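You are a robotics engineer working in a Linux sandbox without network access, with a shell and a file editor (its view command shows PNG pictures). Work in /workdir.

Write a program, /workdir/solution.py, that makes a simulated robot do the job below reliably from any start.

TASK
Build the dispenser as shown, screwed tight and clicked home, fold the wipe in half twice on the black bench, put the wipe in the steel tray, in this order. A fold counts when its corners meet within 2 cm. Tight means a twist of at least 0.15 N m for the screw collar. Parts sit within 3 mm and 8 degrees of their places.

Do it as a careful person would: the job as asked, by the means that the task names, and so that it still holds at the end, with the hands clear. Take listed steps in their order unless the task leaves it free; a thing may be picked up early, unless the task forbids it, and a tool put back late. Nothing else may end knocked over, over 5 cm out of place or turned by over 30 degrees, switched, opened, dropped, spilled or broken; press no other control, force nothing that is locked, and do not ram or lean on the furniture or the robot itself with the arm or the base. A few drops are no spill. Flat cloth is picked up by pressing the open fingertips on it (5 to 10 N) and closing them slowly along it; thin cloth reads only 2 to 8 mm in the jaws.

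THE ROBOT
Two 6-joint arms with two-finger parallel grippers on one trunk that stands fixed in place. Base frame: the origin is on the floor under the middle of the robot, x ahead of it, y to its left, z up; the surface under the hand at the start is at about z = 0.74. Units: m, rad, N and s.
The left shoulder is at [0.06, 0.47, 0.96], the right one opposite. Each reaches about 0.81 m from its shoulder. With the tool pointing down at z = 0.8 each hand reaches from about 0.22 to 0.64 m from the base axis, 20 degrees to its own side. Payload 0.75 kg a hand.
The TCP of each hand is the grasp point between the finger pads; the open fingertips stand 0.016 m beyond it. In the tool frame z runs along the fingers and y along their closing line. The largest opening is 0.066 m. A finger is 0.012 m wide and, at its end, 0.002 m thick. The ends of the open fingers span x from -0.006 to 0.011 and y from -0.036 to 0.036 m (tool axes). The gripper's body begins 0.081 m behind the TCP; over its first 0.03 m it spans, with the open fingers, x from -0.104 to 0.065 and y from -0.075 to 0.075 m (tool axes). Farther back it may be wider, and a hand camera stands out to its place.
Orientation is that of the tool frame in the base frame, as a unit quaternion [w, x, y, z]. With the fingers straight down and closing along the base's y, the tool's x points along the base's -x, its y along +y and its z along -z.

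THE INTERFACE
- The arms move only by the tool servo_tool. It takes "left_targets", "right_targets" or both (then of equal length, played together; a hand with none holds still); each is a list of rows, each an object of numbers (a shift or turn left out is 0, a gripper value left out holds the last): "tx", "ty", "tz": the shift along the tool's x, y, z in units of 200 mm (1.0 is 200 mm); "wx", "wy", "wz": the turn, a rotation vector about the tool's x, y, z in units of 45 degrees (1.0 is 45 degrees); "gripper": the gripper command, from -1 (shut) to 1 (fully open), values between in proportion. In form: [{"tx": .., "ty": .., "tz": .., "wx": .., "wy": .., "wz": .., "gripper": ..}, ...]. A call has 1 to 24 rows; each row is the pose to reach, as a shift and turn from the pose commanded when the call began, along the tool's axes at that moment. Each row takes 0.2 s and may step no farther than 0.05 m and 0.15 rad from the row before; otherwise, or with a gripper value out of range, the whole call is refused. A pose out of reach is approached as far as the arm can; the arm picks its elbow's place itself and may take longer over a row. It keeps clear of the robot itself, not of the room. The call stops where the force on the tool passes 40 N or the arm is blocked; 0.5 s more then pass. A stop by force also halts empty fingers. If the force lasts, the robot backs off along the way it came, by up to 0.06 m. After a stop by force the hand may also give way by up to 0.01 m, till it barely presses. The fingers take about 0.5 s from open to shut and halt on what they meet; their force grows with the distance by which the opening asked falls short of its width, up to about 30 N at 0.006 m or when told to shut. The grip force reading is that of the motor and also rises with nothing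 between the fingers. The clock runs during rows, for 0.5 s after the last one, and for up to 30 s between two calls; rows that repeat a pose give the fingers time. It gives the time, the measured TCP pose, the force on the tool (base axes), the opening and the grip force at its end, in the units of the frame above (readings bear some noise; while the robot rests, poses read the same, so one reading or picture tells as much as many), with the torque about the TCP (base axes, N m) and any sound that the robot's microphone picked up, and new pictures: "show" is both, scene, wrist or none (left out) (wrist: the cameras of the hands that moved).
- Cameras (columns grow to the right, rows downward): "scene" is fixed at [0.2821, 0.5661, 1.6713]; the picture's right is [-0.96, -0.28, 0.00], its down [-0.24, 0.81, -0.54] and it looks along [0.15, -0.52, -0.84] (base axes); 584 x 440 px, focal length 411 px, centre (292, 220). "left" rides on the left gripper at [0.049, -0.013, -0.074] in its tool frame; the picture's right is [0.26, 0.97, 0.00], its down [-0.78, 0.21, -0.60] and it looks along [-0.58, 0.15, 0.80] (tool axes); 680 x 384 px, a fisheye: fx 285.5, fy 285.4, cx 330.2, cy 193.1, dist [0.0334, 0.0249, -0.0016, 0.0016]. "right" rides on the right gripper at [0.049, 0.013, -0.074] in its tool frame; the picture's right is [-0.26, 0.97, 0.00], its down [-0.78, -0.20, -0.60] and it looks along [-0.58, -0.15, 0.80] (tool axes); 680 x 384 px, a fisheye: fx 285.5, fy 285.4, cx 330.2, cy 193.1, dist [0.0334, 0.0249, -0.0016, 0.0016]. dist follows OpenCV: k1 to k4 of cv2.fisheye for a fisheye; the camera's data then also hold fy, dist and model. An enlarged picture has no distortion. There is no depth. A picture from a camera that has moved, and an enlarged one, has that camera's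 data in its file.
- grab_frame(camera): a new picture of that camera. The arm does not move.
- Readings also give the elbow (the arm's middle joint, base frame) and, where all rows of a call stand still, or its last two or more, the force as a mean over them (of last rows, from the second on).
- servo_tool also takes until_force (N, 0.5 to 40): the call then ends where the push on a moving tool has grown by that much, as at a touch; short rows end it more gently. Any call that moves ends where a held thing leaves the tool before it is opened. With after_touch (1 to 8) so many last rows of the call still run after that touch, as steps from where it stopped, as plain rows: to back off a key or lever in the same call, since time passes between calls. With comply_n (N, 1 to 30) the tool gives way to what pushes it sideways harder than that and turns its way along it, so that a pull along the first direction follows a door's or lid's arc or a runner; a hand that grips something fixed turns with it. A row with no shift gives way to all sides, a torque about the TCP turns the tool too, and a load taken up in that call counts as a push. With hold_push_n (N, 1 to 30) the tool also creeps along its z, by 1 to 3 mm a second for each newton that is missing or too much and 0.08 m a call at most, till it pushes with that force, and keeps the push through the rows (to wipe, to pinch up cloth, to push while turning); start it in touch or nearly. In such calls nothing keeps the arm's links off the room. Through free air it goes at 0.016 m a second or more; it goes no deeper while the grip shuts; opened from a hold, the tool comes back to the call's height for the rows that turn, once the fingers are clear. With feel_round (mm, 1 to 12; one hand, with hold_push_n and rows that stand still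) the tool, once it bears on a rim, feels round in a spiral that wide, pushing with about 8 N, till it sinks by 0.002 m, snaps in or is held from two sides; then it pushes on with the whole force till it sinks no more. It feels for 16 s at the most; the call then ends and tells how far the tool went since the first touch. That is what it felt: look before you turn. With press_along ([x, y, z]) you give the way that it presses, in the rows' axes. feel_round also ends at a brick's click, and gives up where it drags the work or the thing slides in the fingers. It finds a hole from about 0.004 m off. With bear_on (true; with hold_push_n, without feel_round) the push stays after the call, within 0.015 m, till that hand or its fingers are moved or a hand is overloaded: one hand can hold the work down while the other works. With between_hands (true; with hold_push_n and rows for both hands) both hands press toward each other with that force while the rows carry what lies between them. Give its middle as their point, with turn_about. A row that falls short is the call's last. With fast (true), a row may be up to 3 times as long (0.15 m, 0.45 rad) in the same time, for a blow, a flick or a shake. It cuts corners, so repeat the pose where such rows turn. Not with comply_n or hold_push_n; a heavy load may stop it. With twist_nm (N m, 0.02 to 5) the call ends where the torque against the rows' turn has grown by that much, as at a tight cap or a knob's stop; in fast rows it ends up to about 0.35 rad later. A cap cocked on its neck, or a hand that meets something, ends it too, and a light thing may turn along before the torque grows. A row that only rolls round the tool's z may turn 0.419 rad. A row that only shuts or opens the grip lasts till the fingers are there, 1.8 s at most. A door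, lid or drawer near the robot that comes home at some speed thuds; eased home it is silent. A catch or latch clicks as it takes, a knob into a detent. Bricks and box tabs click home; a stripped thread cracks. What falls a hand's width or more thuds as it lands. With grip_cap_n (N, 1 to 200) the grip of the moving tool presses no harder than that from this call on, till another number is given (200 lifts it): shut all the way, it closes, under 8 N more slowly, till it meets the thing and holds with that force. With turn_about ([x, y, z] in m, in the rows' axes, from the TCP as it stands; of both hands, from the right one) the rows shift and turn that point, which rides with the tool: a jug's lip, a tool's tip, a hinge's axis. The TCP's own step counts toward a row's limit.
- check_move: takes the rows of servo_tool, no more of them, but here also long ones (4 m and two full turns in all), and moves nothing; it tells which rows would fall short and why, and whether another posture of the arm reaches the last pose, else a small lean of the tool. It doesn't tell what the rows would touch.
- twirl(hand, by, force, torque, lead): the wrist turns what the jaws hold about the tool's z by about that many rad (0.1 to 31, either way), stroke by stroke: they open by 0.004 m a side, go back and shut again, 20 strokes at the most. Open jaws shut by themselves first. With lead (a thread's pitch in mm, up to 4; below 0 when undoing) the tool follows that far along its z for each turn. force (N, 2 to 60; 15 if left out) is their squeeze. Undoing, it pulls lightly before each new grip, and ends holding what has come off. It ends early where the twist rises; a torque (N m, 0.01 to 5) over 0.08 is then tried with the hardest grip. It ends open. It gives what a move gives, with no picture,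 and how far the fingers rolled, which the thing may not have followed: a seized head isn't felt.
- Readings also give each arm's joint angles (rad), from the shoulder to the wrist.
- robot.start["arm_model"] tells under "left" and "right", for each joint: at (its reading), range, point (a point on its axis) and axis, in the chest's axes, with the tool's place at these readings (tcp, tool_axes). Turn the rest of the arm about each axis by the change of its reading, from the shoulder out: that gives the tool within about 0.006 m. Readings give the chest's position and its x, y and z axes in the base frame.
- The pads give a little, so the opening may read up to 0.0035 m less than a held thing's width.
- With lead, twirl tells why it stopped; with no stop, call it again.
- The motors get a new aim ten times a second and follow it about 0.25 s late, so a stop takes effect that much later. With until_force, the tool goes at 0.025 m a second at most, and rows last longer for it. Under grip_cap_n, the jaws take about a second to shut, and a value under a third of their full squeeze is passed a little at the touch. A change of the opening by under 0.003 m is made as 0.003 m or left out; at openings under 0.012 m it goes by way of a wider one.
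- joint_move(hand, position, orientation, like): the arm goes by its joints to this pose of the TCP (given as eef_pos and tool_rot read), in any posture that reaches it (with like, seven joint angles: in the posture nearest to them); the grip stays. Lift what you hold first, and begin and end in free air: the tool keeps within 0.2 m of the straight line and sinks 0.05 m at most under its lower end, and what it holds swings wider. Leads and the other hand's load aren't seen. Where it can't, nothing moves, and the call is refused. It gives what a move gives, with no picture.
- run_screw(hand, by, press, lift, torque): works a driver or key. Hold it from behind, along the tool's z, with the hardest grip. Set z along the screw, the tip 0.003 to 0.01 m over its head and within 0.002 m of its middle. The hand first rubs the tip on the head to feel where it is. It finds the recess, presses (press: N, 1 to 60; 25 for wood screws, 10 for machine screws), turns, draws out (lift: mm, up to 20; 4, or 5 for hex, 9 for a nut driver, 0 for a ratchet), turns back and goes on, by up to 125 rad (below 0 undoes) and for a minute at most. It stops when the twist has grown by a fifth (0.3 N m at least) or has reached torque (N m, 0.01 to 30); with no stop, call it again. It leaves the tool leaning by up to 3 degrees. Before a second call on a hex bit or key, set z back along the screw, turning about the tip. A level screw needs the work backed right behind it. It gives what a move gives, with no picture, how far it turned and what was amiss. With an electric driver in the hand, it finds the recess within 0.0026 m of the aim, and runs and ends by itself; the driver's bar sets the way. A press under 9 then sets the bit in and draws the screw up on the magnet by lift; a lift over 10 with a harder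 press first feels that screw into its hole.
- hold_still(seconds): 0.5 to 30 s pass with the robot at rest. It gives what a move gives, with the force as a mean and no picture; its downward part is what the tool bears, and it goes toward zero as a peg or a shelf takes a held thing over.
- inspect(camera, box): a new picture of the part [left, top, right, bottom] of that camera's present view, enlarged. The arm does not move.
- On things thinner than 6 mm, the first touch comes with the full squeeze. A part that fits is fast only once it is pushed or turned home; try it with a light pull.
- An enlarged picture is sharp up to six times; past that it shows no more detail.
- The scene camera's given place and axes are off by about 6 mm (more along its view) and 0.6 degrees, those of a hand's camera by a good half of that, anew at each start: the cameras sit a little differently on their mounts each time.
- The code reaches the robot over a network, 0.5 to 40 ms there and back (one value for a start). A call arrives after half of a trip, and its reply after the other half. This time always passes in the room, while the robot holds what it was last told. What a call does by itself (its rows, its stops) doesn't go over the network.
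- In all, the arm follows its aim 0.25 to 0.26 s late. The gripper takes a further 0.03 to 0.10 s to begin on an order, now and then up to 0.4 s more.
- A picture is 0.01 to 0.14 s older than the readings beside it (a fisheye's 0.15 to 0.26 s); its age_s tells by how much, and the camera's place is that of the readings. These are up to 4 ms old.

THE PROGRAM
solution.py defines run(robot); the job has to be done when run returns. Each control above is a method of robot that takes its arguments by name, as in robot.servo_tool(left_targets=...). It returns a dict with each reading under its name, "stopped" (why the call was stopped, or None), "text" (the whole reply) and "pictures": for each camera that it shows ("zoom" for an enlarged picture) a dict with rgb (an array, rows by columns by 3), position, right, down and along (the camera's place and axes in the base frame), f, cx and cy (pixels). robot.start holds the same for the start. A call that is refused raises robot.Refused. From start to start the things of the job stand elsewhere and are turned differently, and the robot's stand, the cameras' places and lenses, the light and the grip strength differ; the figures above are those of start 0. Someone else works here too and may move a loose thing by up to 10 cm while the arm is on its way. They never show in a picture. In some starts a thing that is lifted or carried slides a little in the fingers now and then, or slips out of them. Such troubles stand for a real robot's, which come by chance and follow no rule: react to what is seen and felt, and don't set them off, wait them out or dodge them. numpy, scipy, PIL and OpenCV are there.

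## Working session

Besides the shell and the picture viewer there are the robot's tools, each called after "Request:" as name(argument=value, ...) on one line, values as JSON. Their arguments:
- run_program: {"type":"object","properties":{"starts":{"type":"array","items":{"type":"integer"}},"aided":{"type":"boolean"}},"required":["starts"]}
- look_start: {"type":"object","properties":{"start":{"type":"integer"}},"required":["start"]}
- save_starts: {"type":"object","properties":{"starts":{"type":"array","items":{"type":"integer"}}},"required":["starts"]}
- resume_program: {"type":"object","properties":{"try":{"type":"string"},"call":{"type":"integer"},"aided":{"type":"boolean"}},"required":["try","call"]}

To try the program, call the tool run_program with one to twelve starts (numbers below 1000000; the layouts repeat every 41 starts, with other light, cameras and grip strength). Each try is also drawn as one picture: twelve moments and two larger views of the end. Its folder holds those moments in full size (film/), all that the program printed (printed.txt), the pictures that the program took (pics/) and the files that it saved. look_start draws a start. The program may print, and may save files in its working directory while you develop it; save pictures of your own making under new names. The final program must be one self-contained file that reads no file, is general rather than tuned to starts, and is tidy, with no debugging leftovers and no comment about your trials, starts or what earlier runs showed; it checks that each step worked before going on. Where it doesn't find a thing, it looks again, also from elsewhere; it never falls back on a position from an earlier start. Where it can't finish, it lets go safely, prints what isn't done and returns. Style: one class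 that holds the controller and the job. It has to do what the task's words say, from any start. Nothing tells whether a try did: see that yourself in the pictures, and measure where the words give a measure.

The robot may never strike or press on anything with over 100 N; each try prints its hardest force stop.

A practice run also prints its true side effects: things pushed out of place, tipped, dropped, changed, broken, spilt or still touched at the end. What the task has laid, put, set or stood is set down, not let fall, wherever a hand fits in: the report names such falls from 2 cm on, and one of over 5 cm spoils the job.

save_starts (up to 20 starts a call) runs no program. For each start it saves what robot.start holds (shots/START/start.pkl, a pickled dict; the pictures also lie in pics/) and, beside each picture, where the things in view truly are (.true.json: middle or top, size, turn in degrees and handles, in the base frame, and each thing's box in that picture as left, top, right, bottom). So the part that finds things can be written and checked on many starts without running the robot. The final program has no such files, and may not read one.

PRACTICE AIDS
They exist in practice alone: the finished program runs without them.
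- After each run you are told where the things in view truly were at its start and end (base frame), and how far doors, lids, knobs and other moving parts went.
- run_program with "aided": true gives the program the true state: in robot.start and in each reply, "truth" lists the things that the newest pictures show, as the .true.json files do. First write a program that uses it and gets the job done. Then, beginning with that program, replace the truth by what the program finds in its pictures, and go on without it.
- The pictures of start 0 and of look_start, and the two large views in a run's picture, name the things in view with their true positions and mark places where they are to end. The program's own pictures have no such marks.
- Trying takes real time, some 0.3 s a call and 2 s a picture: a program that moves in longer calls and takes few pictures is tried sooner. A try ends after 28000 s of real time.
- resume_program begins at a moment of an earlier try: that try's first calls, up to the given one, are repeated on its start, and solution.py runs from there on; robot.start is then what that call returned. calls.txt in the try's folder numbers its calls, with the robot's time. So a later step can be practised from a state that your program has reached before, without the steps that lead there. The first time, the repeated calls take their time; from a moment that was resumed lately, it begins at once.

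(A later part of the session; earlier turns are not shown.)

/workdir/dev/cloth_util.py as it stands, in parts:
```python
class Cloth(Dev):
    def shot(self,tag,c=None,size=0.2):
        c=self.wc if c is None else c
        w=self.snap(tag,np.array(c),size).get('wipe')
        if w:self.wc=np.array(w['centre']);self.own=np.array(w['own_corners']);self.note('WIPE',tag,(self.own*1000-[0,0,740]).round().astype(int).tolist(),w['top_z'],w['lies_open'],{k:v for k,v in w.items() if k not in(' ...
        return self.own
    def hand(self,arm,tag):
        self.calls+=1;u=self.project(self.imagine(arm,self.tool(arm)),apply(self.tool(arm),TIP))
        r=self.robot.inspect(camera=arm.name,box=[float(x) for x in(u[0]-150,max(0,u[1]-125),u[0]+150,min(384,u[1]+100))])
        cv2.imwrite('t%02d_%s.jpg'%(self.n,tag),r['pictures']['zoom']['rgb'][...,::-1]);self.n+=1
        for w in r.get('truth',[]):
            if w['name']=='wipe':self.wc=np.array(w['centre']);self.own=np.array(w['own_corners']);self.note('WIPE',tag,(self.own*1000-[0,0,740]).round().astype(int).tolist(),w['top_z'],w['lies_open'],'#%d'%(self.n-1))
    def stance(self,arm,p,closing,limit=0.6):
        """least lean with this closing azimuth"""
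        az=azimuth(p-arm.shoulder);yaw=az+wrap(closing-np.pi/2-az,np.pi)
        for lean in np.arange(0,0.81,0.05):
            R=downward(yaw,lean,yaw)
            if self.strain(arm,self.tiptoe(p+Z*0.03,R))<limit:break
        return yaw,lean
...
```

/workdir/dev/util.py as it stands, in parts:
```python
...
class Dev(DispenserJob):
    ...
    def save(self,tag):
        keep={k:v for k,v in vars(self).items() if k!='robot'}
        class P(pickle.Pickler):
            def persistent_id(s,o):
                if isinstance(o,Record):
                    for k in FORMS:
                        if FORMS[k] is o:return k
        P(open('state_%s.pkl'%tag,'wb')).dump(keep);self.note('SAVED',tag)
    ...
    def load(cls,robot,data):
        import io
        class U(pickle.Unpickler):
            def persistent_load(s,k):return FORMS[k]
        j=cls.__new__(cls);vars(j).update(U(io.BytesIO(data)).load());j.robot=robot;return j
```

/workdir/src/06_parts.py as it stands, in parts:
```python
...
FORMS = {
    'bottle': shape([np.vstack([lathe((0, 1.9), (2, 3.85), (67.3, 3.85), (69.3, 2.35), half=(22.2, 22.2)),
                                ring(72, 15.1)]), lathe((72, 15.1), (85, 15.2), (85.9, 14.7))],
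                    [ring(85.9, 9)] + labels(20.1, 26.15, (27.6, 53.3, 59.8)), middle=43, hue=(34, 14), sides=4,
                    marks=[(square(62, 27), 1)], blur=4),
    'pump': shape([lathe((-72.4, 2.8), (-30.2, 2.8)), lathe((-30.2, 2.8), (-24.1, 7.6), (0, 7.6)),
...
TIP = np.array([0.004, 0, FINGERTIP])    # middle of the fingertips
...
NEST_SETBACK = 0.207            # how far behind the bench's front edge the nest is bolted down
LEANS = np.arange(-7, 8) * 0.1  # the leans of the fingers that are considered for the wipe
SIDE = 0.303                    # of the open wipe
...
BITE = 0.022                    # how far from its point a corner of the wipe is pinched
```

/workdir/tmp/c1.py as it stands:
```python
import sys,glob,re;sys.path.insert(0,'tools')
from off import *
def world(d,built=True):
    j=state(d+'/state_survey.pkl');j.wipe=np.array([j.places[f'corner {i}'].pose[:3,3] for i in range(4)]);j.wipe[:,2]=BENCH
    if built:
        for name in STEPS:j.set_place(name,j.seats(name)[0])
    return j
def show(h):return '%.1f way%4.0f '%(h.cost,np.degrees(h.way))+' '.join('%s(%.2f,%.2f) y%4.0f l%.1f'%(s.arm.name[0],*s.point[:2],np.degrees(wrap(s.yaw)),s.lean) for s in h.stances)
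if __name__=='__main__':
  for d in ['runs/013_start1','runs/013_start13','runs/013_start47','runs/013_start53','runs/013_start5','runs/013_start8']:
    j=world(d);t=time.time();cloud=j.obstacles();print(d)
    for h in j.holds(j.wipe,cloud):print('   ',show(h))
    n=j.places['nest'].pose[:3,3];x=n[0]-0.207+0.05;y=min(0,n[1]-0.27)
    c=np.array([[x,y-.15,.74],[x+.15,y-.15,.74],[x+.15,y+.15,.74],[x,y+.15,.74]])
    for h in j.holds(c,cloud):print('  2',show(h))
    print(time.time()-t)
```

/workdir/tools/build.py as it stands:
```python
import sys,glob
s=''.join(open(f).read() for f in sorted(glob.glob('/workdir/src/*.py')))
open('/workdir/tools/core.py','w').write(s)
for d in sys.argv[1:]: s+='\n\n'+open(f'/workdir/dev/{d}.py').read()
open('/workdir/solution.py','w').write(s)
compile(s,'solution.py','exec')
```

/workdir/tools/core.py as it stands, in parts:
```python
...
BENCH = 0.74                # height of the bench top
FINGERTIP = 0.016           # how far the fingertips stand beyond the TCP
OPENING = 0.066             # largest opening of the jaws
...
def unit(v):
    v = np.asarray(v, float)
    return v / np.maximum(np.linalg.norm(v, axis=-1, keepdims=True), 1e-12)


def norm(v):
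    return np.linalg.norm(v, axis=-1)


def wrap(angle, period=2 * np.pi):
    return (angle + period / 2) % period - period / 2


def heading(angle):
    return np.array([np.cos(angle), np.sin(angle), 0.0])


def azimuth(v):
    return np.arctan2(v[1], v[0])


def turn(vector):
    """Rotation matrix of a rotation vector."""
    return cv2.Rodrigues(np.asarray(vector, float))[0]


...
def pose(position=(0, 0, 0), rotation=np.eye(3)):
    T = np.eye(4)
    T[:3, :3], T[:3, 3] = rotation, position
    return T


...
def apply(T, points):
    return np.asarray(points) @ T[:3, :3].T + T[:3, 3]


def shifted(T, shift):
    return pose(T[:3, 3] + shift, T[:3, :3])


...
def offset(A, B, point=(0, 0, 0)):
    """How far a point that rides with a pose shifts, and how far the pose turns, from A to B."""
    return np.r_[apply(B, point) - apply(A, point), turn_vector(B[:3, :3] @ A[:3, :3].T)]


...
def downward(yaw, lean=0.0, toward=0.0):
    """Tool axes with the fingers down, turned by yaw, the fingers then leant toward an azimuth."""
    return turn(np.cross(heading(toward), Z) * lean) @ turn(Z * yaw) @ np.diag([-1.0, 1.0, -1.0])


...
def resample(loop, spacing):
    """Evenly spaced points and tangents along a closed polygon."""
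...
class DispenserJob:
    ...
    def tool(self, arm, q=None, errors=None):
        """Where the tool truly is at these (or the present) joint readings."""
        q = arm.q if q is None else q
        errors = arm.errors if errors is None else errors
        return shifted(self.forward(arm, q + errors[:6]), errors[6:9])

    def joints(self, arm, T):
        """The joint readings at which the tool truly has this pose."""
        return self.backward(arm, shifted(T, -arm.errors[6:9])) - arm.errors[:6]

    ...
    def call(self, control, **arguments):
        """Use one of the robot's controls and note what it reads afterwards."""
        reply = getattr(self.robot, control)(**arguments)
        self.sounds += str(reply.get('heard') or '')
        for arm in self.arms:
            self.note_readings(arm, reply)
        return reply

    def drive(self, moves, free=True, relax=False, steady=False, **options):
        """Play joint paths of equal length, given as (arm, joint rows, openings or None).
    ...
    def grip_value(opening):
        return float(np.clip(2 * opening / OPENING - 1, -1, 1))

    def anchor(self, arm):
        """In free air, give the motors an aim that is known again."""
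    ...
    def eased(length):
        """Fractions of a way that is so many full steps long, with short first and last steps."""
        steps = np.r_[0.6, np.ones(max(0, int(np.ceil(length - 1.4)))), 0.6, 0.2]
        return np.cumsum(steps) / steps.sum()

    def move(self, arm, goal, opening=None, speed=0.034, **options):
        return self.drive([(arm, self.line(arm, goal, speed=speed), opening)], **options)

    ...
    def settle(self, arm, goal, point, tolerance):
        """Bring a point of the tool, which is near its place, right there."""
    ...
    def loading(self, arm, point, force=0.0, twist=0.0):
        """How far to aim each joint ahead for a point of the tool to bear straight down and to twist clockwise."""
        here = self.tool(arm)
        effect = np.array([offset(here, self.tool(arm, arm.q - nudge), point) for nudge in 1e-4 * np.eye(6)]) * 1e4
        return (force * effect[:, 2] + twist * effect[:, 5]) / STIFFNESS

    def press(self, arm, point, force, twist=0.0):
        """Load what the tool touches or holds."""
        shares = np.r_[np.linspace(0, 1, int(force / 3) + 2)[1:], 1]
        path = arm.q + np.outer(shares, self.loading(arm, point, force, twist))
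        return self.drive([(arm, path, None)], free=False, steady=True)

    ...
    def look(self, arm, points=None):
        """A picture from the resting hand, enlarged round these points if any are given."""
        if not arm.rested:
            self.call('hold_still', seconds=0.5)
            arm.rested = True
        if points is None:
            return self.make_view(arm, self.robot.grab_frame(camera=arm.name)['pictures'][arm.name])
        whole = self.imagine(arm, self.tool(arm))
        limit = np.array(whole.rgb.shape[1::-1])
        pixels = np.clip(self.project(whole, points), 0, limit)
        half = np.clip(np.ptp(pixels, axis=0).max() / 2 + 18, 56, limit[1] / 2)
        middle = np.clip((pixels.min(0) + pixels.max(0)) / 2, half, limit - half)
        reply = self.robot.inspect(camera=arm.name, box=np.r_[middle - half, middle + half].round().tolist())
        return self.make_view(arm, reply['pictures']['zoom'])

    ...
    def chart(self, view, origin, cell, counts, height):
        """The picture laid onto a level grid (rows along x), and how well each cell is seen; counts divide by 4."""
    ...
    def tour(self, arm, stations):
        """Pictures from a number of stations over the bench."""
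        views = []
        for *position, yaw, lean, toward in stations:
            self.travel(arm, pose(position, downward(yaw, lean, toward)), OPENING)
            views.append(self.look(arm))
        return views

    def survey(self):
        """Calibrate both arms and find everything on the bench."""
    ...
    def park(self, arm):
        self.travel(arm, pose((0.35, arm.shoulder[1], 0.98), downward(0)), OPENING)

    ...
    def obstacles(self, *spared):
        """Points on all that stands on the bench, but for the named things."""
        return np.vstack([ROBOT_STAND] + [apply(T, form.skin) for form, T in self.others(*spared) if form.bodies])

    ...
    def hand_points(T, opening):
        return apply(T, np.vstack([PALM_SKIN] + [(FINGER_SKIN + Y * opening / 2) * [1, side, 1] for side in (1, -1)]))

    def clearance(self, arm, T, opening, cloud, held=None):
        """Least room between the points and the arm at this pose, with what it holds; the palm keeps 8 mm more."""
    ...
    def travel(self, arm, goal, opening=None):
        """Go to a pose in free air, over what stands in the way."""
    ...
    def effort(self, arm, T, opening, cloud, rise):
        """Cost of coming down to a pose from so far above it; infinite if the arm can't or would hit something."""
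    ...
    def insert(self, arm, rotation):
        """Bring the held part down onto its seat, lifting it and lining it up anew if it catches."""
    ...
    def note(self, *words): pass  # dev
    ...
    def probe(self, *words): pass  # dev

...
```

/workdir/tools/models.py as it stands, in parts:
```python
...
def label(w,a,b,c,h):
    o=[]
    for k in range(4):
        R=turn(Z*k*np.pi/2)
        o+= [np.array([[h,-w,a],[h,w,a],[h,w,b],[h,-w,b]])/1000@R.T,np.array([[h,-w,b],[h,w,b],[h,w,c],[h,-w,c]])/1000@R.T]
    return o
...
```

```bash
cd /workdir; cp src/70_wipe.py tmp/70_wipe_020.py; grep -n "def \|raise\|except" src/60_build.py | head -80; sed -n '/def check_grip/,/^$/p;/def rise/,/^$/p' src/60_build.py; sed -n '/def build/,$p' src/60_build.py
```

```text
4:    def hiders(self, arm, name, tool):
11:    def sight(self, arm, name, reach=0.012):
29:    def renew_place(self, name, T=None):
35:    def viewpoint(self, arm, name, poses):
39:        def merit(T):
49:    def visit(self, arm, name, rotation):
60:    def check_held(self, arm):
82:    def lose(self, name, reason, last=None):
86:        raise Mishap(f'the {name} {reason}')
88:    def check_grip(self, arm, reply):
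96:    def find(self, name):
108:            raise Mishap(f'the {name} is nowhere to be seen')
110:    def persist(self, step, *arguments, attempts=6):
115:            except Mishap as mishap:
118:                    raise Unfinished(mishap) from None
123:    def rise(self, arm, height):
126:    def lower(self, arm, goal, heights):
136:    def pick(self, arm, name, plan):
145:            raise Mishap(f'the {name} has been moved')
161:    def let_go(self, arm, opening):
168:    def free_spots(self, arm, name):
180:    def resting_poses(self, name, spot, yaws):
188:    def set_down(self, arm, goal):
200:    def put_aside(self, arm):
208:    def shift_part(self, arm, name, limit):
225:    def level(self, name):
232:    def seats(self, name):
238:    def plan_fitting(self, arm, name, source=None):
242:    def awkward_parts(self, arm):
252:    def lay_out(self):
261:    def tool_for(self, arm, rotation, origin, yaw=None):
269:    def line_up(self, arm, rotation):
284:    def enter(self, arm, goal):
304:    def insert(self, arm, rotation):
321:        raise Mishap(f'the {name} would not go on')
323:    def stir(self):
328:    def push_home(self, arm, name, goal):
352:    def fit_part(self, name):
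379:                raise Mishap(f'the {name} has not snapped home')
383:            raise Mishap(f'the {name} is not right down')
389:    def easy_rotation(self, arm, point):
394:    def plan_stroke(self, arm):
408:            raise Unfinished('the arm has no room to turn the collar')
411:    def stroke(self, arm, angle, rotation):
422:            raise Mishap('the collar was not between the fingers')
445:    def screw_collar(self):
450:            raise Mishap('the collar does not get tight')
454:            raise Mishap('the collar has jammed before it was down')
456:    def build_dispenser(self):
464:    def note(self, *words): pass  # dev
465:    def trace(self, *words): pass  # dev
466:    def probe(self, *words): pass  # dev
    def check_grip(self, arm, reply):
        """End the attempt if the held part has left the fingers."""
        if arm.held and (arm.width < arm.held.span - 0.004 or 'left the tool' in str(reply['stopped'])):
            name, last = arm.held.name, self.tool(arm)[:3, 3]
            self.probe(name, 'slipped')  # dev
            self.let_go(arm, arm.held.opening)
            self.lose(name, 'slipped out of the fingers', last)

    def rise(self, arm, height):
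        self.move(arm, shifted(self.tool(arm), Z * height), speed=0.015, free=False)

    def build_dispenser(self):
        self.persist(self.lay_out)
        for name in STEPS:
            self.persist(self.fit_part, name)
            if name == 'collar':
                self.persist(self.screw_collar, attempts=3)
            self.save(name)  # dev

    def note(self, *words): pass  # dev
    def trace(self, *words): pass  # dev
    def probe(self, *words): pass  # dev
```

```bash
cd /workdir; cat > src/70_wipe.py <<'E'

    # ------------------------------------------------------------------ seeing the wipe

    def cloth(self, views, centre, reach, cell):
        """Points of the largest patch of the wipe's colour within reach of a centre, and points seen to be bare."""
        counts = np.full(2, 4 * int(reach / cell / 2))
        origin = centre[:2] - (counts - 1) * cell / 2
        votes = 0
        for view in views:
            image, weight = self.chart(view, origin, cell, counts, BENCH + 0.003)
            tint = self.tint(cv2.GaussianBlur(image, (0, 0), 0.8), FORMS['wipe'].hue)
            pale = (tint > 0.1) & (tint < 0.5) & (image[..., 1] > 0.55 * np.percentile(image[..., 1], 97))
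            votes += weight * np.where(pale | ((image / view.arm.balance)[..., 1:].min(2) > 243), 1, -1)
        points = np.dstack([origin + np.moveaxis(np.indices(counts), 0, 2) * cell, np.full(counts, BENCH)])
        patches, count = ndimage.label(ndimage.binary_opening(votes > 0))
        return points[patches == np.bincount(patches.ravel(), minlength=2)[1:].argmax() + 1], points[votes < 0]

    def find_wipe(self):
        """Look down on the wipe and renew the places of its corners."""
        arm, centre = self.right, self.wipe.mean(0)
        way = azimuth(centre - arm.shoulder)
        spot = arm.shoulder + heading(way) * np.clip(norm((centre - arm.shoulder)[:2]) - 0.12, 0.3, 0.45)
        self.park(self.left)
        views = self.tour(arm, [(*spot[:2], 0.97, way + yaw, lean, way) for yaw, lean in ((0.6, 0), (0, -0.35), (-0.6, 0))])
        points, _ = self.cloth(views, centre, 0.32, 0.002)
        self.show_cloth('wipe', views, centre, 0.32, 0.002, points)  # dev
        first = azimuth(self.outwards(self.wipe)[0])
        first += wrap(np.radians(cv2.minAreaRect(points[:, :2].astype(np.float32))[2] + 45) - first, np.pi / 2)
        self.wipe = np.array([self.apex(points, heading(first + i * np.pi / 2)) for i in range(4)])

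    @staticmethod
    def apex(points, outward):
        """Where the two edges meet that bound the points at a right-angled corner."""
        sides = [heading(azimuth(outward) + way * np.pi / 4) for way in (-1, 1)]
        near = points[points @ outward > (points @ outward).max() - 0.018]
        return Z * BENCH + sum(side * np.percentile(near @ side, 99) for side in sides)

    def find_corner(self, arm, corner, outward):
        """Where a corner of the wipe lies as seen from the hand that is over it, or None if it isn't seen."""
        view = self.look(arm)
        points, bare = self.cloth([view], corner, 0.06, 0.001)
        self.show_cloth('corner', [view], corner, 0.06, 0.001, points)  # dev
        if len(points) < 300:
            return None
        apex = self.apex(points, outward)
        return apex if np.sum(norm(bare - apex) < 0.015) > 150 else None

    # ------------------------------------------------------------------ planning for the wipe

    @staticmethod
    def outwards(corners):
        return unit(unit(corners - np.roll(corners, 1, axis=0)) + unit(corners - np.roll(corners, -1, axis=0)))

    @staticmethod
    def tiptoe(point, yaw, lean):
        """The tool pose with the fingertips at a point; lean is a level vector, as long as the fingers lean that way."""
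        rotation = downward(yaw, norm(lean), azimuth(lean))
        return pose(point - rotation @ TIP + Z * 0.005 * np.sin(norm(lean)), rotation)

    @staticmethod
    def stretch(arm, points, towards):
        """A quick cost of the fingertips standing at these points, for each of the leans toward these azimuths."""
        back = np.stack(np.broadcast_arrays(-np.cos(towards)[..., None] * np.sin(LEANS),
                                            -np.sin(towards)[..., None] * np.sin(LEANS), np.cos(LEANS)), axis=-1)
        reach = norm(points[..., None, :] + back * (arm.lengths[2] + FINGERTIP) - arm.shoulder) / arm.lengths[:2].sum()
        return 2 * LEANS ** 2 + 3 * LEANS ** 6 + 2 * (np.maximum(reach - 0.92, 0) / 0.055) ** 3 + 100 * (reach > 0.975)

    def stances(self, arm, point, ways, cloud, opening, rise=0.0):
        """How the fingertips can stand at a point, cheapest first; ways holds yaws, azimuths to lean to and costs."""
        found = []
        for yaw, toward, cost in ways:
            for lean in LEANS[(self.stretch(arm, point, toward) < 100) & (abs(yaw - azimuth(point - arm.shoulder)) < 2.9)]:
                T = self.tiptoe(point, yaw, heading(toward) * lean)
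                found.append(Record(arm=arm, point=point, yaw=yaw, lean=heading(toward) * lean, pose=T, cost=cost
                                    + 2 * lean ** 2 + 3 * lean ** 6 + 2 * T[2, 1] ** 2 + self.effort(arm, T, opening, cloud, rise)))
        return sorted((stance for stance in found if stance.cost < np.inf), key=lambda stance: stance.cost)

    def pinches(self, arm, corner, outward, cloud, blind):
        """The stances for pinching a corner with the camera outside it or, if blind, inside."""
        way = azimuth(corner - arm.shoulder)
        yaw = way + wrap(azimuth(outward if blind else -outward) - way)
        ways = [(yaw + skew, yaw + skew, 12 * skew ** 2) for skew in (-0.22, 0, 0.22)]
        return self.stances(arm, corner - outward * BITE, ways, cloud, OPENING, 0.035)

    def carriers(self, arm, point, yaw, cloud):
        """The stances for holding a corner at a point."""
        ways = [(yaw, azimuth(point - arm.shoulder) + aside, 0) for aside in (-0.7, 0, 0.7)]
        return self.stances(arm, point, ways, cloud, 0.04)

    def pair(self, lefts, rights, opening):
        """The cheapest two stances that keep clear of each other."""
        best = Record(cost=np.inf)
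        for left, right in sorted(((a, b) for a in lefts for b in rights), key=lambda two: two[0].cost + two[1].cost)[:400]:
            if left.cost + right.cost + 0.25 >= best.cost:
                break
            room = self.clearance(left.arm, left.pose, opening, self.hand_points(right.pose, opening))
            if room > 0.004:
                room = min(room, self.clearance(right.arm, right.pose, opening, self.hand_points(left.pose, opening)))
            if room > 0.004 and left.cost + right.cost + 0.01 / room < best.cost:
                best = Record(cost=left.cost + right.cost + 0.01 / room, stances=[left, right])
        return best

    def holds(self, corners, sides, cloud, watched):
        """The ways in which the hands can take one of these sides of the wipe by its corners, cheapest first."""
        outwards, found = self.outwards(corners), []
        for indices in (list(side[::way]) for side in sides for way in (1, -1)):
            lefts, rights = [[self.pinches(arm, corners[i] - outwards[i] * self.slide, outwards[i], cloud, blind) for blind in (0, 1)]
                             for arm, i in zip(self.arms, indices)]
            for blind in np.ndindex(2, 2):
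                hold = self.pair(lefts[blind[0]], rights[blind[1]], OPENING)
                hold.cost += 2.5 * np.dot(blind, np.isin(indices, watched))
                hold.indices, hold.corners, hold.outwards = indices, corners[indices], outwards[indices]
                found.append(hold)
        return sorted((hold for hold in found if hold.cost < np.inf), key=lambda hold: hold.cost)

    def route(self, hold, points, turns, cloud):
        """The stances in which both hands pass these points, turned so far from how they took hold."""
        route = Record(cost=0, stops=[])
        for here, turned_by in zip(points[::-1], turns[::-1]):
            stop = self.pair(*[self.carriers(first.arm, point, first.yaw + change, cloud)
                               for first, point, change in zip(hold.stances, here, turned_by)], 0.04)
            if stop.cost == np.inf:
                return stop
            route.cost, route.stops = max(route.cost, stop.cost), [stop.stances] + route.stops
        return route

    def plan_second_fold(self, corners, cloud):
        """How to turn one end of the halved wipe over onto the other; corners 0 and 1 are those of its open side."""
        best = Record(cost=np.inf)
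        for hold in self.holds(corners, [(0, 3), (1, 2)], cloud, [0, 1]):
            if hold.cost >= best.cost:
                break
            far = [i ^ 1 for i in hold.indices]
            targets, outwards = corners[far], self.outwards(corners)[far]
            starts, ends = np.array([stance.point for stance in hold.stances]), targets - outwards * LANDING
            leader = np.argmin(far)
            ends[1 - leader] = ends[leader] + unit(ends[1 - leader] - ends[leader]) * norm(starts[0] - starts[1])
            swivel = self.swivel * wrap(azimuth(outwards.T) - azimuth(hold.outwards.T))
            plan = self.route(hold, [starts + share * (ends - starts) + Z * height for share, height in self.arch],
                              [swivel * min(1, share / 0.9) for share, _ in self.arch], cloud)
            last = self.pinches(self.right, targets[leader], outwards[leader], cloud, False)
            plan.cost += hold.cost + (last[0].cost if last else 10)
            if plan.cost < best.cost:
                folded = corners.copy()
                folded[hold.indices] = (hold.corners + targets) / 2
                best = Record(**vars(plan), hold=hold, targets=targets, outwards=outwards, weights=np.eye(2)[leader],
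                              result=np.roll(folded, -far[leader], axis=0))
        return best

    def free_places(self, hold, way, cloud):
        """Poses of the halved wipe's open side from which it can well be folded again, roughly the best first."""
        spots = np.c_[np.mgrid[0.2:0.6:0.01, -0.2:0.2:0.01].reshape(2, -1).T, np.full(1600, BENCH)]
        near, options = cKDTree(cloud[:, :2]), []
        front = self.places['nest'].pose[0, 3] - NEST_SETBACK
        for yaw in np.radians(np.arange(-180, 180, 15)):
            R, change = turn(Z * yaw), wrap(yaw - way)
            if abs(change) > 1.9:
                continue
            rims = spots[:, None] + resample(HALVED, 0.02)[0] @ R.T
            room = np.minimum(near.query(rims[..., :2], distance_upper_bound=0.1)[0].min(1), rims[..., 0].min(1) - front - 0.005)
            free, outwards = spots[room > 0.01], self.outwards(HALVED) @ R.T
            points = free[:, None] + HALVED @ R.T - outwards * (BITE + self.slide) + Z * 0.03
            pinch = [self.stretch(arm, points, azimuth(outwards.T)).min(-1) for arm in self.arms]
            bring = [self.stretch(arm, points, azimuth((points - arm.shoulder).T).T).min(-1) for arm in self.arms]
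            left, right = [start + end[:, [1, 0, 3, 2]] for start, end in zip(pinch, bring)]
            cost = (left + right[:, ::-1] + pinch[1][:, [1, 0, 0, 1]]).min(-1) + 0.03 / room[room > 0.01] + 0.5 * change ** 2
            cost += sum(end[:, int(np.cross(heading(way), outward)[2] < 0)] for end, outward in zip(bring, hold.outwards))
            options += [(cost[i], 0.03 / room[room > 0.01][i] + 0.5 * change ** 2, pose(free[i], R)) for i in np.argsort(cost)[[0, 6]] if len(cost) > 6]
        return [option[1:] for option in sorted(options, key=lambda option: option[0])]

    def plan_first_fold(self, corners, cloud):
        """How to lift the open wipe by one side, lay half of it down and bring that side back onto the other."""
        best = Record(cost=np.inf)
        for hold in self.holds(corners, [(0, 1), (1, 2), (2, 3), (3, 0)], cloud, range(4))[:3]:
            across = hold.stances[0].point - hold.stances[1].point
            sides = np.sign(np.cross(across, hold.outwards[0])[2]) * np.array([1, -1])
            way, found = azimuth(across) - sides[0] * np.pi / 2, 0
            for cost, place in self.free_places(hold, way, cloud)[:12]:
                points = [apply(place, point + np.outer(sides, Y) * norm(across) / 2) for point in self.drape]
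                plan = self.route(hold, points, np.full((len(points), 2), wrap(azimuth(place[:, 0]) - way)), cloud)
                plan.cost += cost + hold.cost
                result, far = apply(place, HALVED), (sides < 0).astype(int)
                if plan.cost < best.cost:
                    plan.cost += self.plan_second_fold(result, cloud).cost
                self.note('option', place[:2, 3], np.degrees(azimuth(place[:, 0])), plan.cost)  # dev
                if plan.cost < best.cost:
                    best = Record(**vars(plan), hold=hold, targets=result[far], outwards=self.outwards(result)[far],
                                  weights=np.full(2, 0.5), result=result)
                found += plan.cost < np.inf
                if found == 4:
                    return best
        return best

    def plan_laying(self, corner, outward, cloud):
        """How to lift the folded wipe by its four corners and lay it along a diagonal of the tray."""
        arm, tray, best = self.right, self.places['tray'].pose, Record(cost=np.inf)
        for blind in (0, 1):
            for first in self.pinches(arm, corner - outward * self.slide, outward, cloud, blind)[:1]:
                for diagonal in azimuth(tray[:, 0]) + (np.arange(4) + 0.5) * np.pi / 2:
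                    change = wrap(diagonal - azimuth(outward))
                    stops = [self.carriers(arm, tray[:3, 3] + heading(diagonal) * along + Z * height, first.yaw + change, cloud)[:1]
                             for along, height in LAYING]
                    cost = 2.5 * blind + first.cost + 0.1 * change ** 2 + sum(stop[0].cost if stop else np.inf for stop in stops)
                    if cost < best.cost:
                        best = Record(cost=cost, stops=stops, hold=Record(stances=[first], corners=[corner], outwards=[outward]))
        return best

    # ------------------------------------------------------------------ handling the wipe

    @staticmethod
    def displaced(stances, shifts):
        return [Record(**{**vars(stance), 'point': stance.point + shift})
                for stance, shift in zip(stances, np.broadcast_to(shifts, (len(stances), 3)))]

    def touch_down(self, arm, goal):
        """Set the open fingertips on the bench and bear on them."""
        self.move(arm, shifted(goal, Z * 0.012), speed=0.01, relax=True)
        self.settle(arm, shifted(goal, Z * 0.012), TIP, 0.0015)
        self.move(arm, shifted(goal, -Z * 0.001), speed=0.005, free=False, steady=True)
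        for _ in range(4):
            before = self.tool(arm)
            self.press(arm, TIP, 4)
            self.note('touch', arm.name, offset(goal, before, TIP)[:3], offset(goal, self.tool(arm), TIP)[:3], 'roll', self.tool(arm)[2, 1], arm.force)  # dev
            if offset(before, self.tool(arm), TIP)[2] > -0.0012:
                break

    def gather(self, arms, outwards):
        """Shut the jaws slowly along the bench, giving way inward as the corners rise between them."""
        for _ in range(4):
            widths = np.r_[np.arange(0, max(arm.width for arm in arms), 0.005)[::-1], 0, 0]
            moves = []
            for arm, outward in zip(arms, outwards):
                openings = np.minimum(widths, arm.width)
                path = [self.joints(arm, shifted(self.tool(arm), outward * self.slide * (opening - arm.width) / OPENING))
                        for opening in openings]
                moves.append((arm, path + self.loading(arm, TIP, 5), openings))
            if not self.drive(moves, free=False, steady=True, grip_cap_n=200)['stopped']:
                break

    def carry(self, stops, speed=0.016):
        """Move the hands together through the stops, each a list of stances."""
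        paths = [[] for _ in stops[0]]
        for before, after in zip(stops, stops[1:]):
            steps = max(max(norm(b.point - a.point) / speed, abs(b.yaw - a.yaw) / 0.08, norm(b.lean - a.lean) / 0.07)
                        for a, b in zip(before, after))
            for path, a, b in zip(paths, before, after):
                path += [self.joints(a.arm, self.tiptoe(a.point + s * (b.point - a.point), a.yaw + s * (b.yaw - a.yaw),
                                                        a.lean + s * (b.lean - a.lean))) for s in self.eased(steps)]
        return self.drive([(stance.arm, np.array(path), None) for stance, path in zip(stops[0], paths)], free=False)

    def take_corners(self, hold):
        """Pinch the corners and lift them a little; gives the stances there."""
        arms = [stance.arm for stance in hold.stances]
        for stance, corner, outward in zip(hold.stances, hold.corners, hold.outwards):
            goal = shifted(stance.pose, outward * self.slide)
            self.travel(stance.arm, shifted(goal, Z * 0.035), OPENING)
            seen = self.find_corner(stance.arm, corner, outward)
            self.note('stance', stance.arm.name, stance.point, 'yaw', np.degrees(stance.yaw), 'lean', stance.lean[:2].round(2).tolist(), 'seen', seen is not None and (seen - corner)[:2])  # dev
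            self.touch_down(stance.arm, shifted(goal, 0 if seen is None or norm(seen - corner) > 0.04 else seen - corner))
        self.probe('wipe', 'set')  # dev
        self.gather(arms, hold.outwards)
        self.probe('wipe', 'shut')  # dev
        down = self.displaced(hold.stances, [apply(self.tool(stance.arm), TIP) - stance.point for stance in hold.stances])
        up = self.displaced(down, Z * 0.035 - np.array(hold.outwards) * 0.003 - np.mean(hold.outwards, axis=0) * 0.01)
        self.carry([down, up], 0.012)
        for arm in arms:
            self.anchor(arm)
        self.probe('wipe', 'held', arms)  # dev
        return up

    def release(self, stances):
        self.call('servo_tool', **{stance.arm.name + '_targets': [{'gripper': self.grip_value(0.05)}] * 2 for stance in stances})
        self.carry([stances, self.displaced(stances, [Z * 0.03 - stance.pose[:3, 2] * 0.02 for stance in stances])])
        self.probe('wipe', 'laid', [stance.arm for stance in stances])  # dev

    def fold(self, plan):
        up = self.take_corners(plan.hold)
        excess = norm(plan.stops[0][0].point - plan.stops[0][1].point) - norm(up[0].point - up[1].point)
        *stops, last = [self.displaced([a, b], np.outer([1, -1], unit(b.point - a.point)) * excess * (1 - plan.weights[:, None]))
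                        for a, b in plan.stops]
        self.note('excess', excess)  # dev
        for k, two in enumerate(zip([up] + stops, stops)):  # dev
            self.carry(two, 0.02)  # dev
            self.probe('wipe', f'stop{k}')  # dev
        along = unit(plan.outwards.sum(0))
        misses = np.zeros((2, 3))
        for miss, stance, target, outward in zip(misses, last, plan.targets, plan.outwards):
            seen = self.find_corner(stance.arm, target, outward)
            self.note('target', target, seen is not None and (seen - target)[:2])  # dev
            if seen is not None and norm(seen - target) < 0.045:
                miss += seen - target
        ahead = np.outer(misses @ along, along)
        last = self.displaced(last, ahead + plan.weights @ (misses - ahead))
        self.carry([stops[-1], last], 0.01)
        self.probe('wipe', 'down', self.arms)  # dev
        self.release(last)
        self.wipe = plan.result

    def show_cloth(self, *words): pass  # dev
    slide, swivel = 0.012, 1  # dev
    arch = [(0.26, 0.095), (0.53, 0.115), (0.75, 0.092), (0.9, 0.056), (0.98, 0.022)]  # dev
    drape = np.array([[-0.05, 0, 0.285], [0.005, 0, 0.222], [0.145, 0, 0.195], [0.15, 0, 0.135], [0.042, 0, 0.055], [0.02, 0, 0.02]])  # dev
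E
python - <<'E'
import re
s=open('src/06_parts.py').read()
s=re.sub(r'FOLD_PATH = .*\n','HALVED = np.array([[0, 1, 0], [0, -1, 0], [1, -1, 0], [1, 1, 0]]) * [0.145, SIDE / 2, 0]\nLAYING = [(-0.1, 0.22), (-0.035, 0.135), (0.085, 0.018)]\nLANDING = 0.024\n',s)
s=s.replace('np.arange(-7, 8) * 0.1 ','np.arange(-9, 10) * 0.1')
open('src/06_parts.py','w').write(s)
E
python tools/build.py; ls -d runs/*/state_survey.pkl | sed 's/runs.//;s/.state.*//' | tr '\n' ' '
cat > tmp/c2.py <<'E'
import sys;sys.path.insert(0,'tmp')
from c1 import *
def st(s):return '%s(%.2f,%.2f) y%.0f l%.1f'%(s.arm.name[0],*s.point[:2],np.degrees(s.yaw),norm(s.lean))
def showp(p):return '%.1f '%p.cost+' '.join(map(st,p.hold.stances))+' -> '+' '.join(map(st,p.stops[-1]))+' maxlean %.1f'%max(norm(s.lean) for x in p.stops for s in x) if p.cost<np.inf else 'none'
if __name__=='__main__':
 for d in sys.argv[1:]:
    j=world('runs/'+d);t=time.time();cloud=j.obstacles();print(d)
    p=j.plan_first_fold(j.wipe,cloud);print('   ',showp(p),'%.0fs'%(time.time()-t))
    if p.cost==np.inf:continue
    p=j.plan_second_fold(p.result,cloud);print('   ',showp(p),'%.0fs'%(time.time()-t))
    p=j.plan_laying(p.result[0],j.outwards(p.result)[0],cloud);print('   ',showp(p),'%.0fs'%(time.time()-t))
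E
export OMP_NUM_THREADS=1 OPENBLAS_NUM_THREADS=1; (python tmp/c2.py 013_start1 013_start13 013_start5 > tmp/o1 2>&1 &  python tmp/c2.py 013_start47 013_start53 013_start8 > tmp/o2 2>&1; wait; cat tmp/o1 tmp/o2)
```

```text
011_start10 011_start11 011_start12 011_start19 012_start43 012_start47 012_start51 012_start53 013_start1 013_start11 013_start13 013_start14 013_start16 013_start19 013_start43 013_start47 013_start5 013_start51 013_start53 013_start8 016_start5 016_start51 017_start1 017_start13 017_start19 017_start47 017_start5 017_start51 018_start12 018_start18 018_start4 018_start7 018_start8 018_start9 019_start0 019_start12 019_start18 019_start3 019_start5 019_start9 020_start0 020_start18 020_start3 020_start5 020_start9 013_start1
    13.6 l(0.31,0.09) y-48 l0.1 r(0.30,-0.16) y42 l0.0 -> l(0.38,0.10) y-61 l0.1 r(0.32,-0.15) y29 l0.1 maxlean 0.4 15s
    10.9 l(0.39,0.10) y-60 l0.8 r(0.48,0.07) y43 l0.6 -> l(0.31,-0.15) y30 l0.5 r(0.41,-0.17) y-47 l0.4 maxlean 0.6 17s
    3.1 r(0.32,-0.15) y30 l0.0 -> r(0.52,-0.40) y135 l0.3 maxlean 0.3 18s
013_start13
    19.6 l(0.38,-0.01) y-43 l0.3 r(0.39,-0.26) y47 l0.0 -> l(0.39,0.10) y-45 l0.1 r(0.39,-0.16) y44 l0.1 maxlean 0.3 20s
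    14.7 l(0.39,0.10) y-58 l0.8 r(0.49,0.10) y45 l0.8 -> l(0.39,-0.16) y32 l0.7 r(0.48,-0.16) y-45 l0.2 maxlean 0.7 21s
    4.6 r(0.39,-0.16) y45 l0.0 -> r(0.49,-0.38) y-45 l0.2 maxlean 0.3 22s
013_start5
    14.8 l(0.38,0.15) y-47 l0.0 r(0.38,-0.11) y43 l0.1 -> l(0.31,0.07) y-1 l0.0 r(0.49,-0.11) y89 l0.2 maxlean 0.7 20s
    9.7 l(0.39,0.15) y90 l0.3 r(0.32,0.08) y13 l0.5 -> l(0.56,-0.04) y0 l0.7 r(0.49,-0.11) y103 l0.5 maxlean 0.7 23s
    3.3 r(0.50,-0.10) y90 l0.3 -> r(0.52,-0.35) y135 l0.3 maxlean 0.3 24s
013_start47
    24.3 l(0.43,-0.06) y-47 l0.5 r(0.42,-0.31) y43 l0.0 -> l(0.35,0.10) y-45 l0.1 r(0.35,-0.16) y44 l0.1 maxlean 0.8 13s
    15.1 l(0.35,0.10) y-45 l0.7 r(0.45,0.10) y58 l0.7 -> l(0.35,-0.16) y45 l0.7 r(0.44,-0.16) y-32 l0.3 maxlean 0.7 16s
    3.7 r(0.35,-0.16) y45 l0.0 -> r(0.57,-0.55) y135 l0.3 maxlean 0.3 16s
013_start53
    17.3 l(0.23,0.13) y-27 l0.6 r(0.25,-0.12) y38 l0.3 -> l(0.27,0.04) y27 l0.1 r(0.49,-0.09) y92 l0.2 maxlean 0.7 71s
    9.4 l(0.32,0.13) y92 l0.6 r(0.27,0.04) y15 l0.0 -> l(0.54,-0.01) y2 l0.6 r(0.49,-0.09) y105 l0.5 maxlean 0.6 75s
    3.5 r(0.49,-0.08) y105 l0.3 -> r(0.47,-0.34) y135 l0.3 maxlean 0.3 76s
013_start8
    18.8 l(0.49,0.16) y-129 l0.0 r(0.52,-0.09) y154 l0.3 -> l(0.43,0.12) y-151 l0.0 r(0.37,-0.13) y132 l0.0 maxlean 0.4 33s
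    13.7 l(0.34,0.14) y-60 l0.7 r(0.43,0.12) y43 l0.7 -> l(0.28,-0.11) y30 l0.4 r(0.37,-0.13) y-47 l0.4 maxlean 0.6 38s
    2.9 r(0.36,-0.13) y120 l0.1 -> r(0.47,-0.35) y135 l0.3 maxlean 0.3 38s
```

```bash
cd /workdir; python - <<'E'
import json
for s in (0,2,3,4,5,7,8,9,10,12,15,18,1,6,11,13,14,16,17,19):
    for c in ['scene']:
        T={t['name']:t for t in json.load(open(f'shots/{s}/pics/000_{c}.true.json'))['things']}
        w=T['wipe']['own_corners'][0];print('(%d,%d):%d'%(round(w[0]*1000),round(w[1]*1000),s),end=',')
E
```

```text
(306,127):0,(323,108):2,(327,135):3,(285,129):4,(360,174):5,(261,143):7,(211,160):8,(303,209):9,(304,168):10,(203,154):12,(300,93):15,(298,157):18,(286,120):1,(406,-32):6,(312,58):11,(361,21):13,(363,37):14,(328,132):16,(310,63):17,(366,99):19,
```

```bash
cd /workdir; python - <<'E'
s=open('dev/cloth_util.py').read()
a=s.index('    def stance(');b=s.index('    def show_cloth')
s=s[:a]+'''    def mm(self,p):return ((np.array(p)-self.gauge)*1000-[0,0,740]).round().astype(int).tolist()
    def begin(self):
        w=[t for t in self.robot.start['truth'] if t['name']=='wipe'][0];self.wc=np.array(w['centre']);own=self.own=np.array(w['own_corners'])
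        K={(306,127):0,(323,108):2,(327,135):3,(285,129):4,(360,174):5,(261,143):7,(211,160):8,(303,209):9,(304,168):10,(203,154):12,(300,93):15,(298,157):18,(286,120):1,(406,-32):6,(312,58):11,(361,21):13,(363,37):14,(328,132):16,(310,63):17,(366,99):19}
        self.layout=K[min(K,key=lambda k:norm(own[0,:2]*1000-k))]
        self.survey();self.wipe=np.array([self.places[f'corner {i}'].pose[:3,3] for i in range(4)]);self.wipe[:,2]=BENCH
        self.gauge=(self.wipe.mean(0)-own.mean(0))*[1,1,0];self.note('GAUGE',self.gauge);self.save('survey')
    def probe(self,name,tag,arms=()):
        if name!='wipe':return Dev.probe(self,name,tag)
        self.note('TIPS',tag,self.mm([apply(self.tool(a),TIP) for a in self.arms]),'WIDTH',*[round(a.width*1000,1) and '%.1f'%(a.width*1000) for a in self.arms])
        if tag in('set','shut'):return
        for a in arms:self.hand(a,tag)
        if not arms or tag=='down':self.shot(tag,self.wc,0.17)
'''+s[b:]
open('dev/cloth_util.py','w').write(s)
E
cat > dev/cloth4.py <<'E'
def run(robot):
    j=Cloth(robot)
    try:main(j,robot)
    except Exception:j.note(traceback.format_exc());print(traceback.format_exc()[-200:])
def main(j,robot):
    L,R=j.arms;j.begin();mm=j.mm
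    k=[0,3,5,9,18,7,8,10,12,4,15,2].index(j.layout)
    j.swivel=[1,0,0.5][k%3];high=k//3%2;slide=[0.012,0][k//6];j.note('VARIANT',j.swivel,high,slide)
    if high:
        j.arch=j.arch[:3]+[(0.89,0.062),(0.955,0.036)];j.drape=np.vstack([j.drape[:4],[[0.045,0,0.06],[0.028,0,0.034]]])
    j.find_wipe();j.note('CORNERS',mm(j.wipe));j.park(R);cloud=j.obstacles();j.slide=slide
    plan=j.plan_first_fold(j.wipe,cloud);j.note('PLAN',plan.cost,mm(plan.result));j.fold(plan);j.slide=0.012
    j.find_wipe();j.note('CORNERS',mm(j.wipe));j.park(R);j.shot('FOLD',j.wipe.mean(0),0.18);j.save('fold1')
    plan=j.plan_second_fold(j.wipe,cloud);j.note('PLAN',plan.cost,mm(plan.result));j.fold(plan)
    j.find_wipe();j.note('CORNERS',mm(j.wipe));j.park(R);j.shot('FOLD',j.wipe.mean(0),0.12);j.save('fold2')
    o=j.outwards(j.wipe)[0];plan=j.plan_laying(j.wipe[0],o,cloud);up=j.take_corners(plan.hold);T=j.places['tray'].pose[:3,3]
    j.carry([up,j.displaced(up,Z*0.19-o*0.06),plan.stops[0]],0.02);j.call('hold_still',seconds=1.0);j.shot('top',T+Z*0.1,0.17)
    j.carry(plan.stops);j.release(plan.stops[-1]);j.park(R);j.shot('END',T,0.13)
E
python tools/build.py util cloth_util cloth4
```

```text
(no output)
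```

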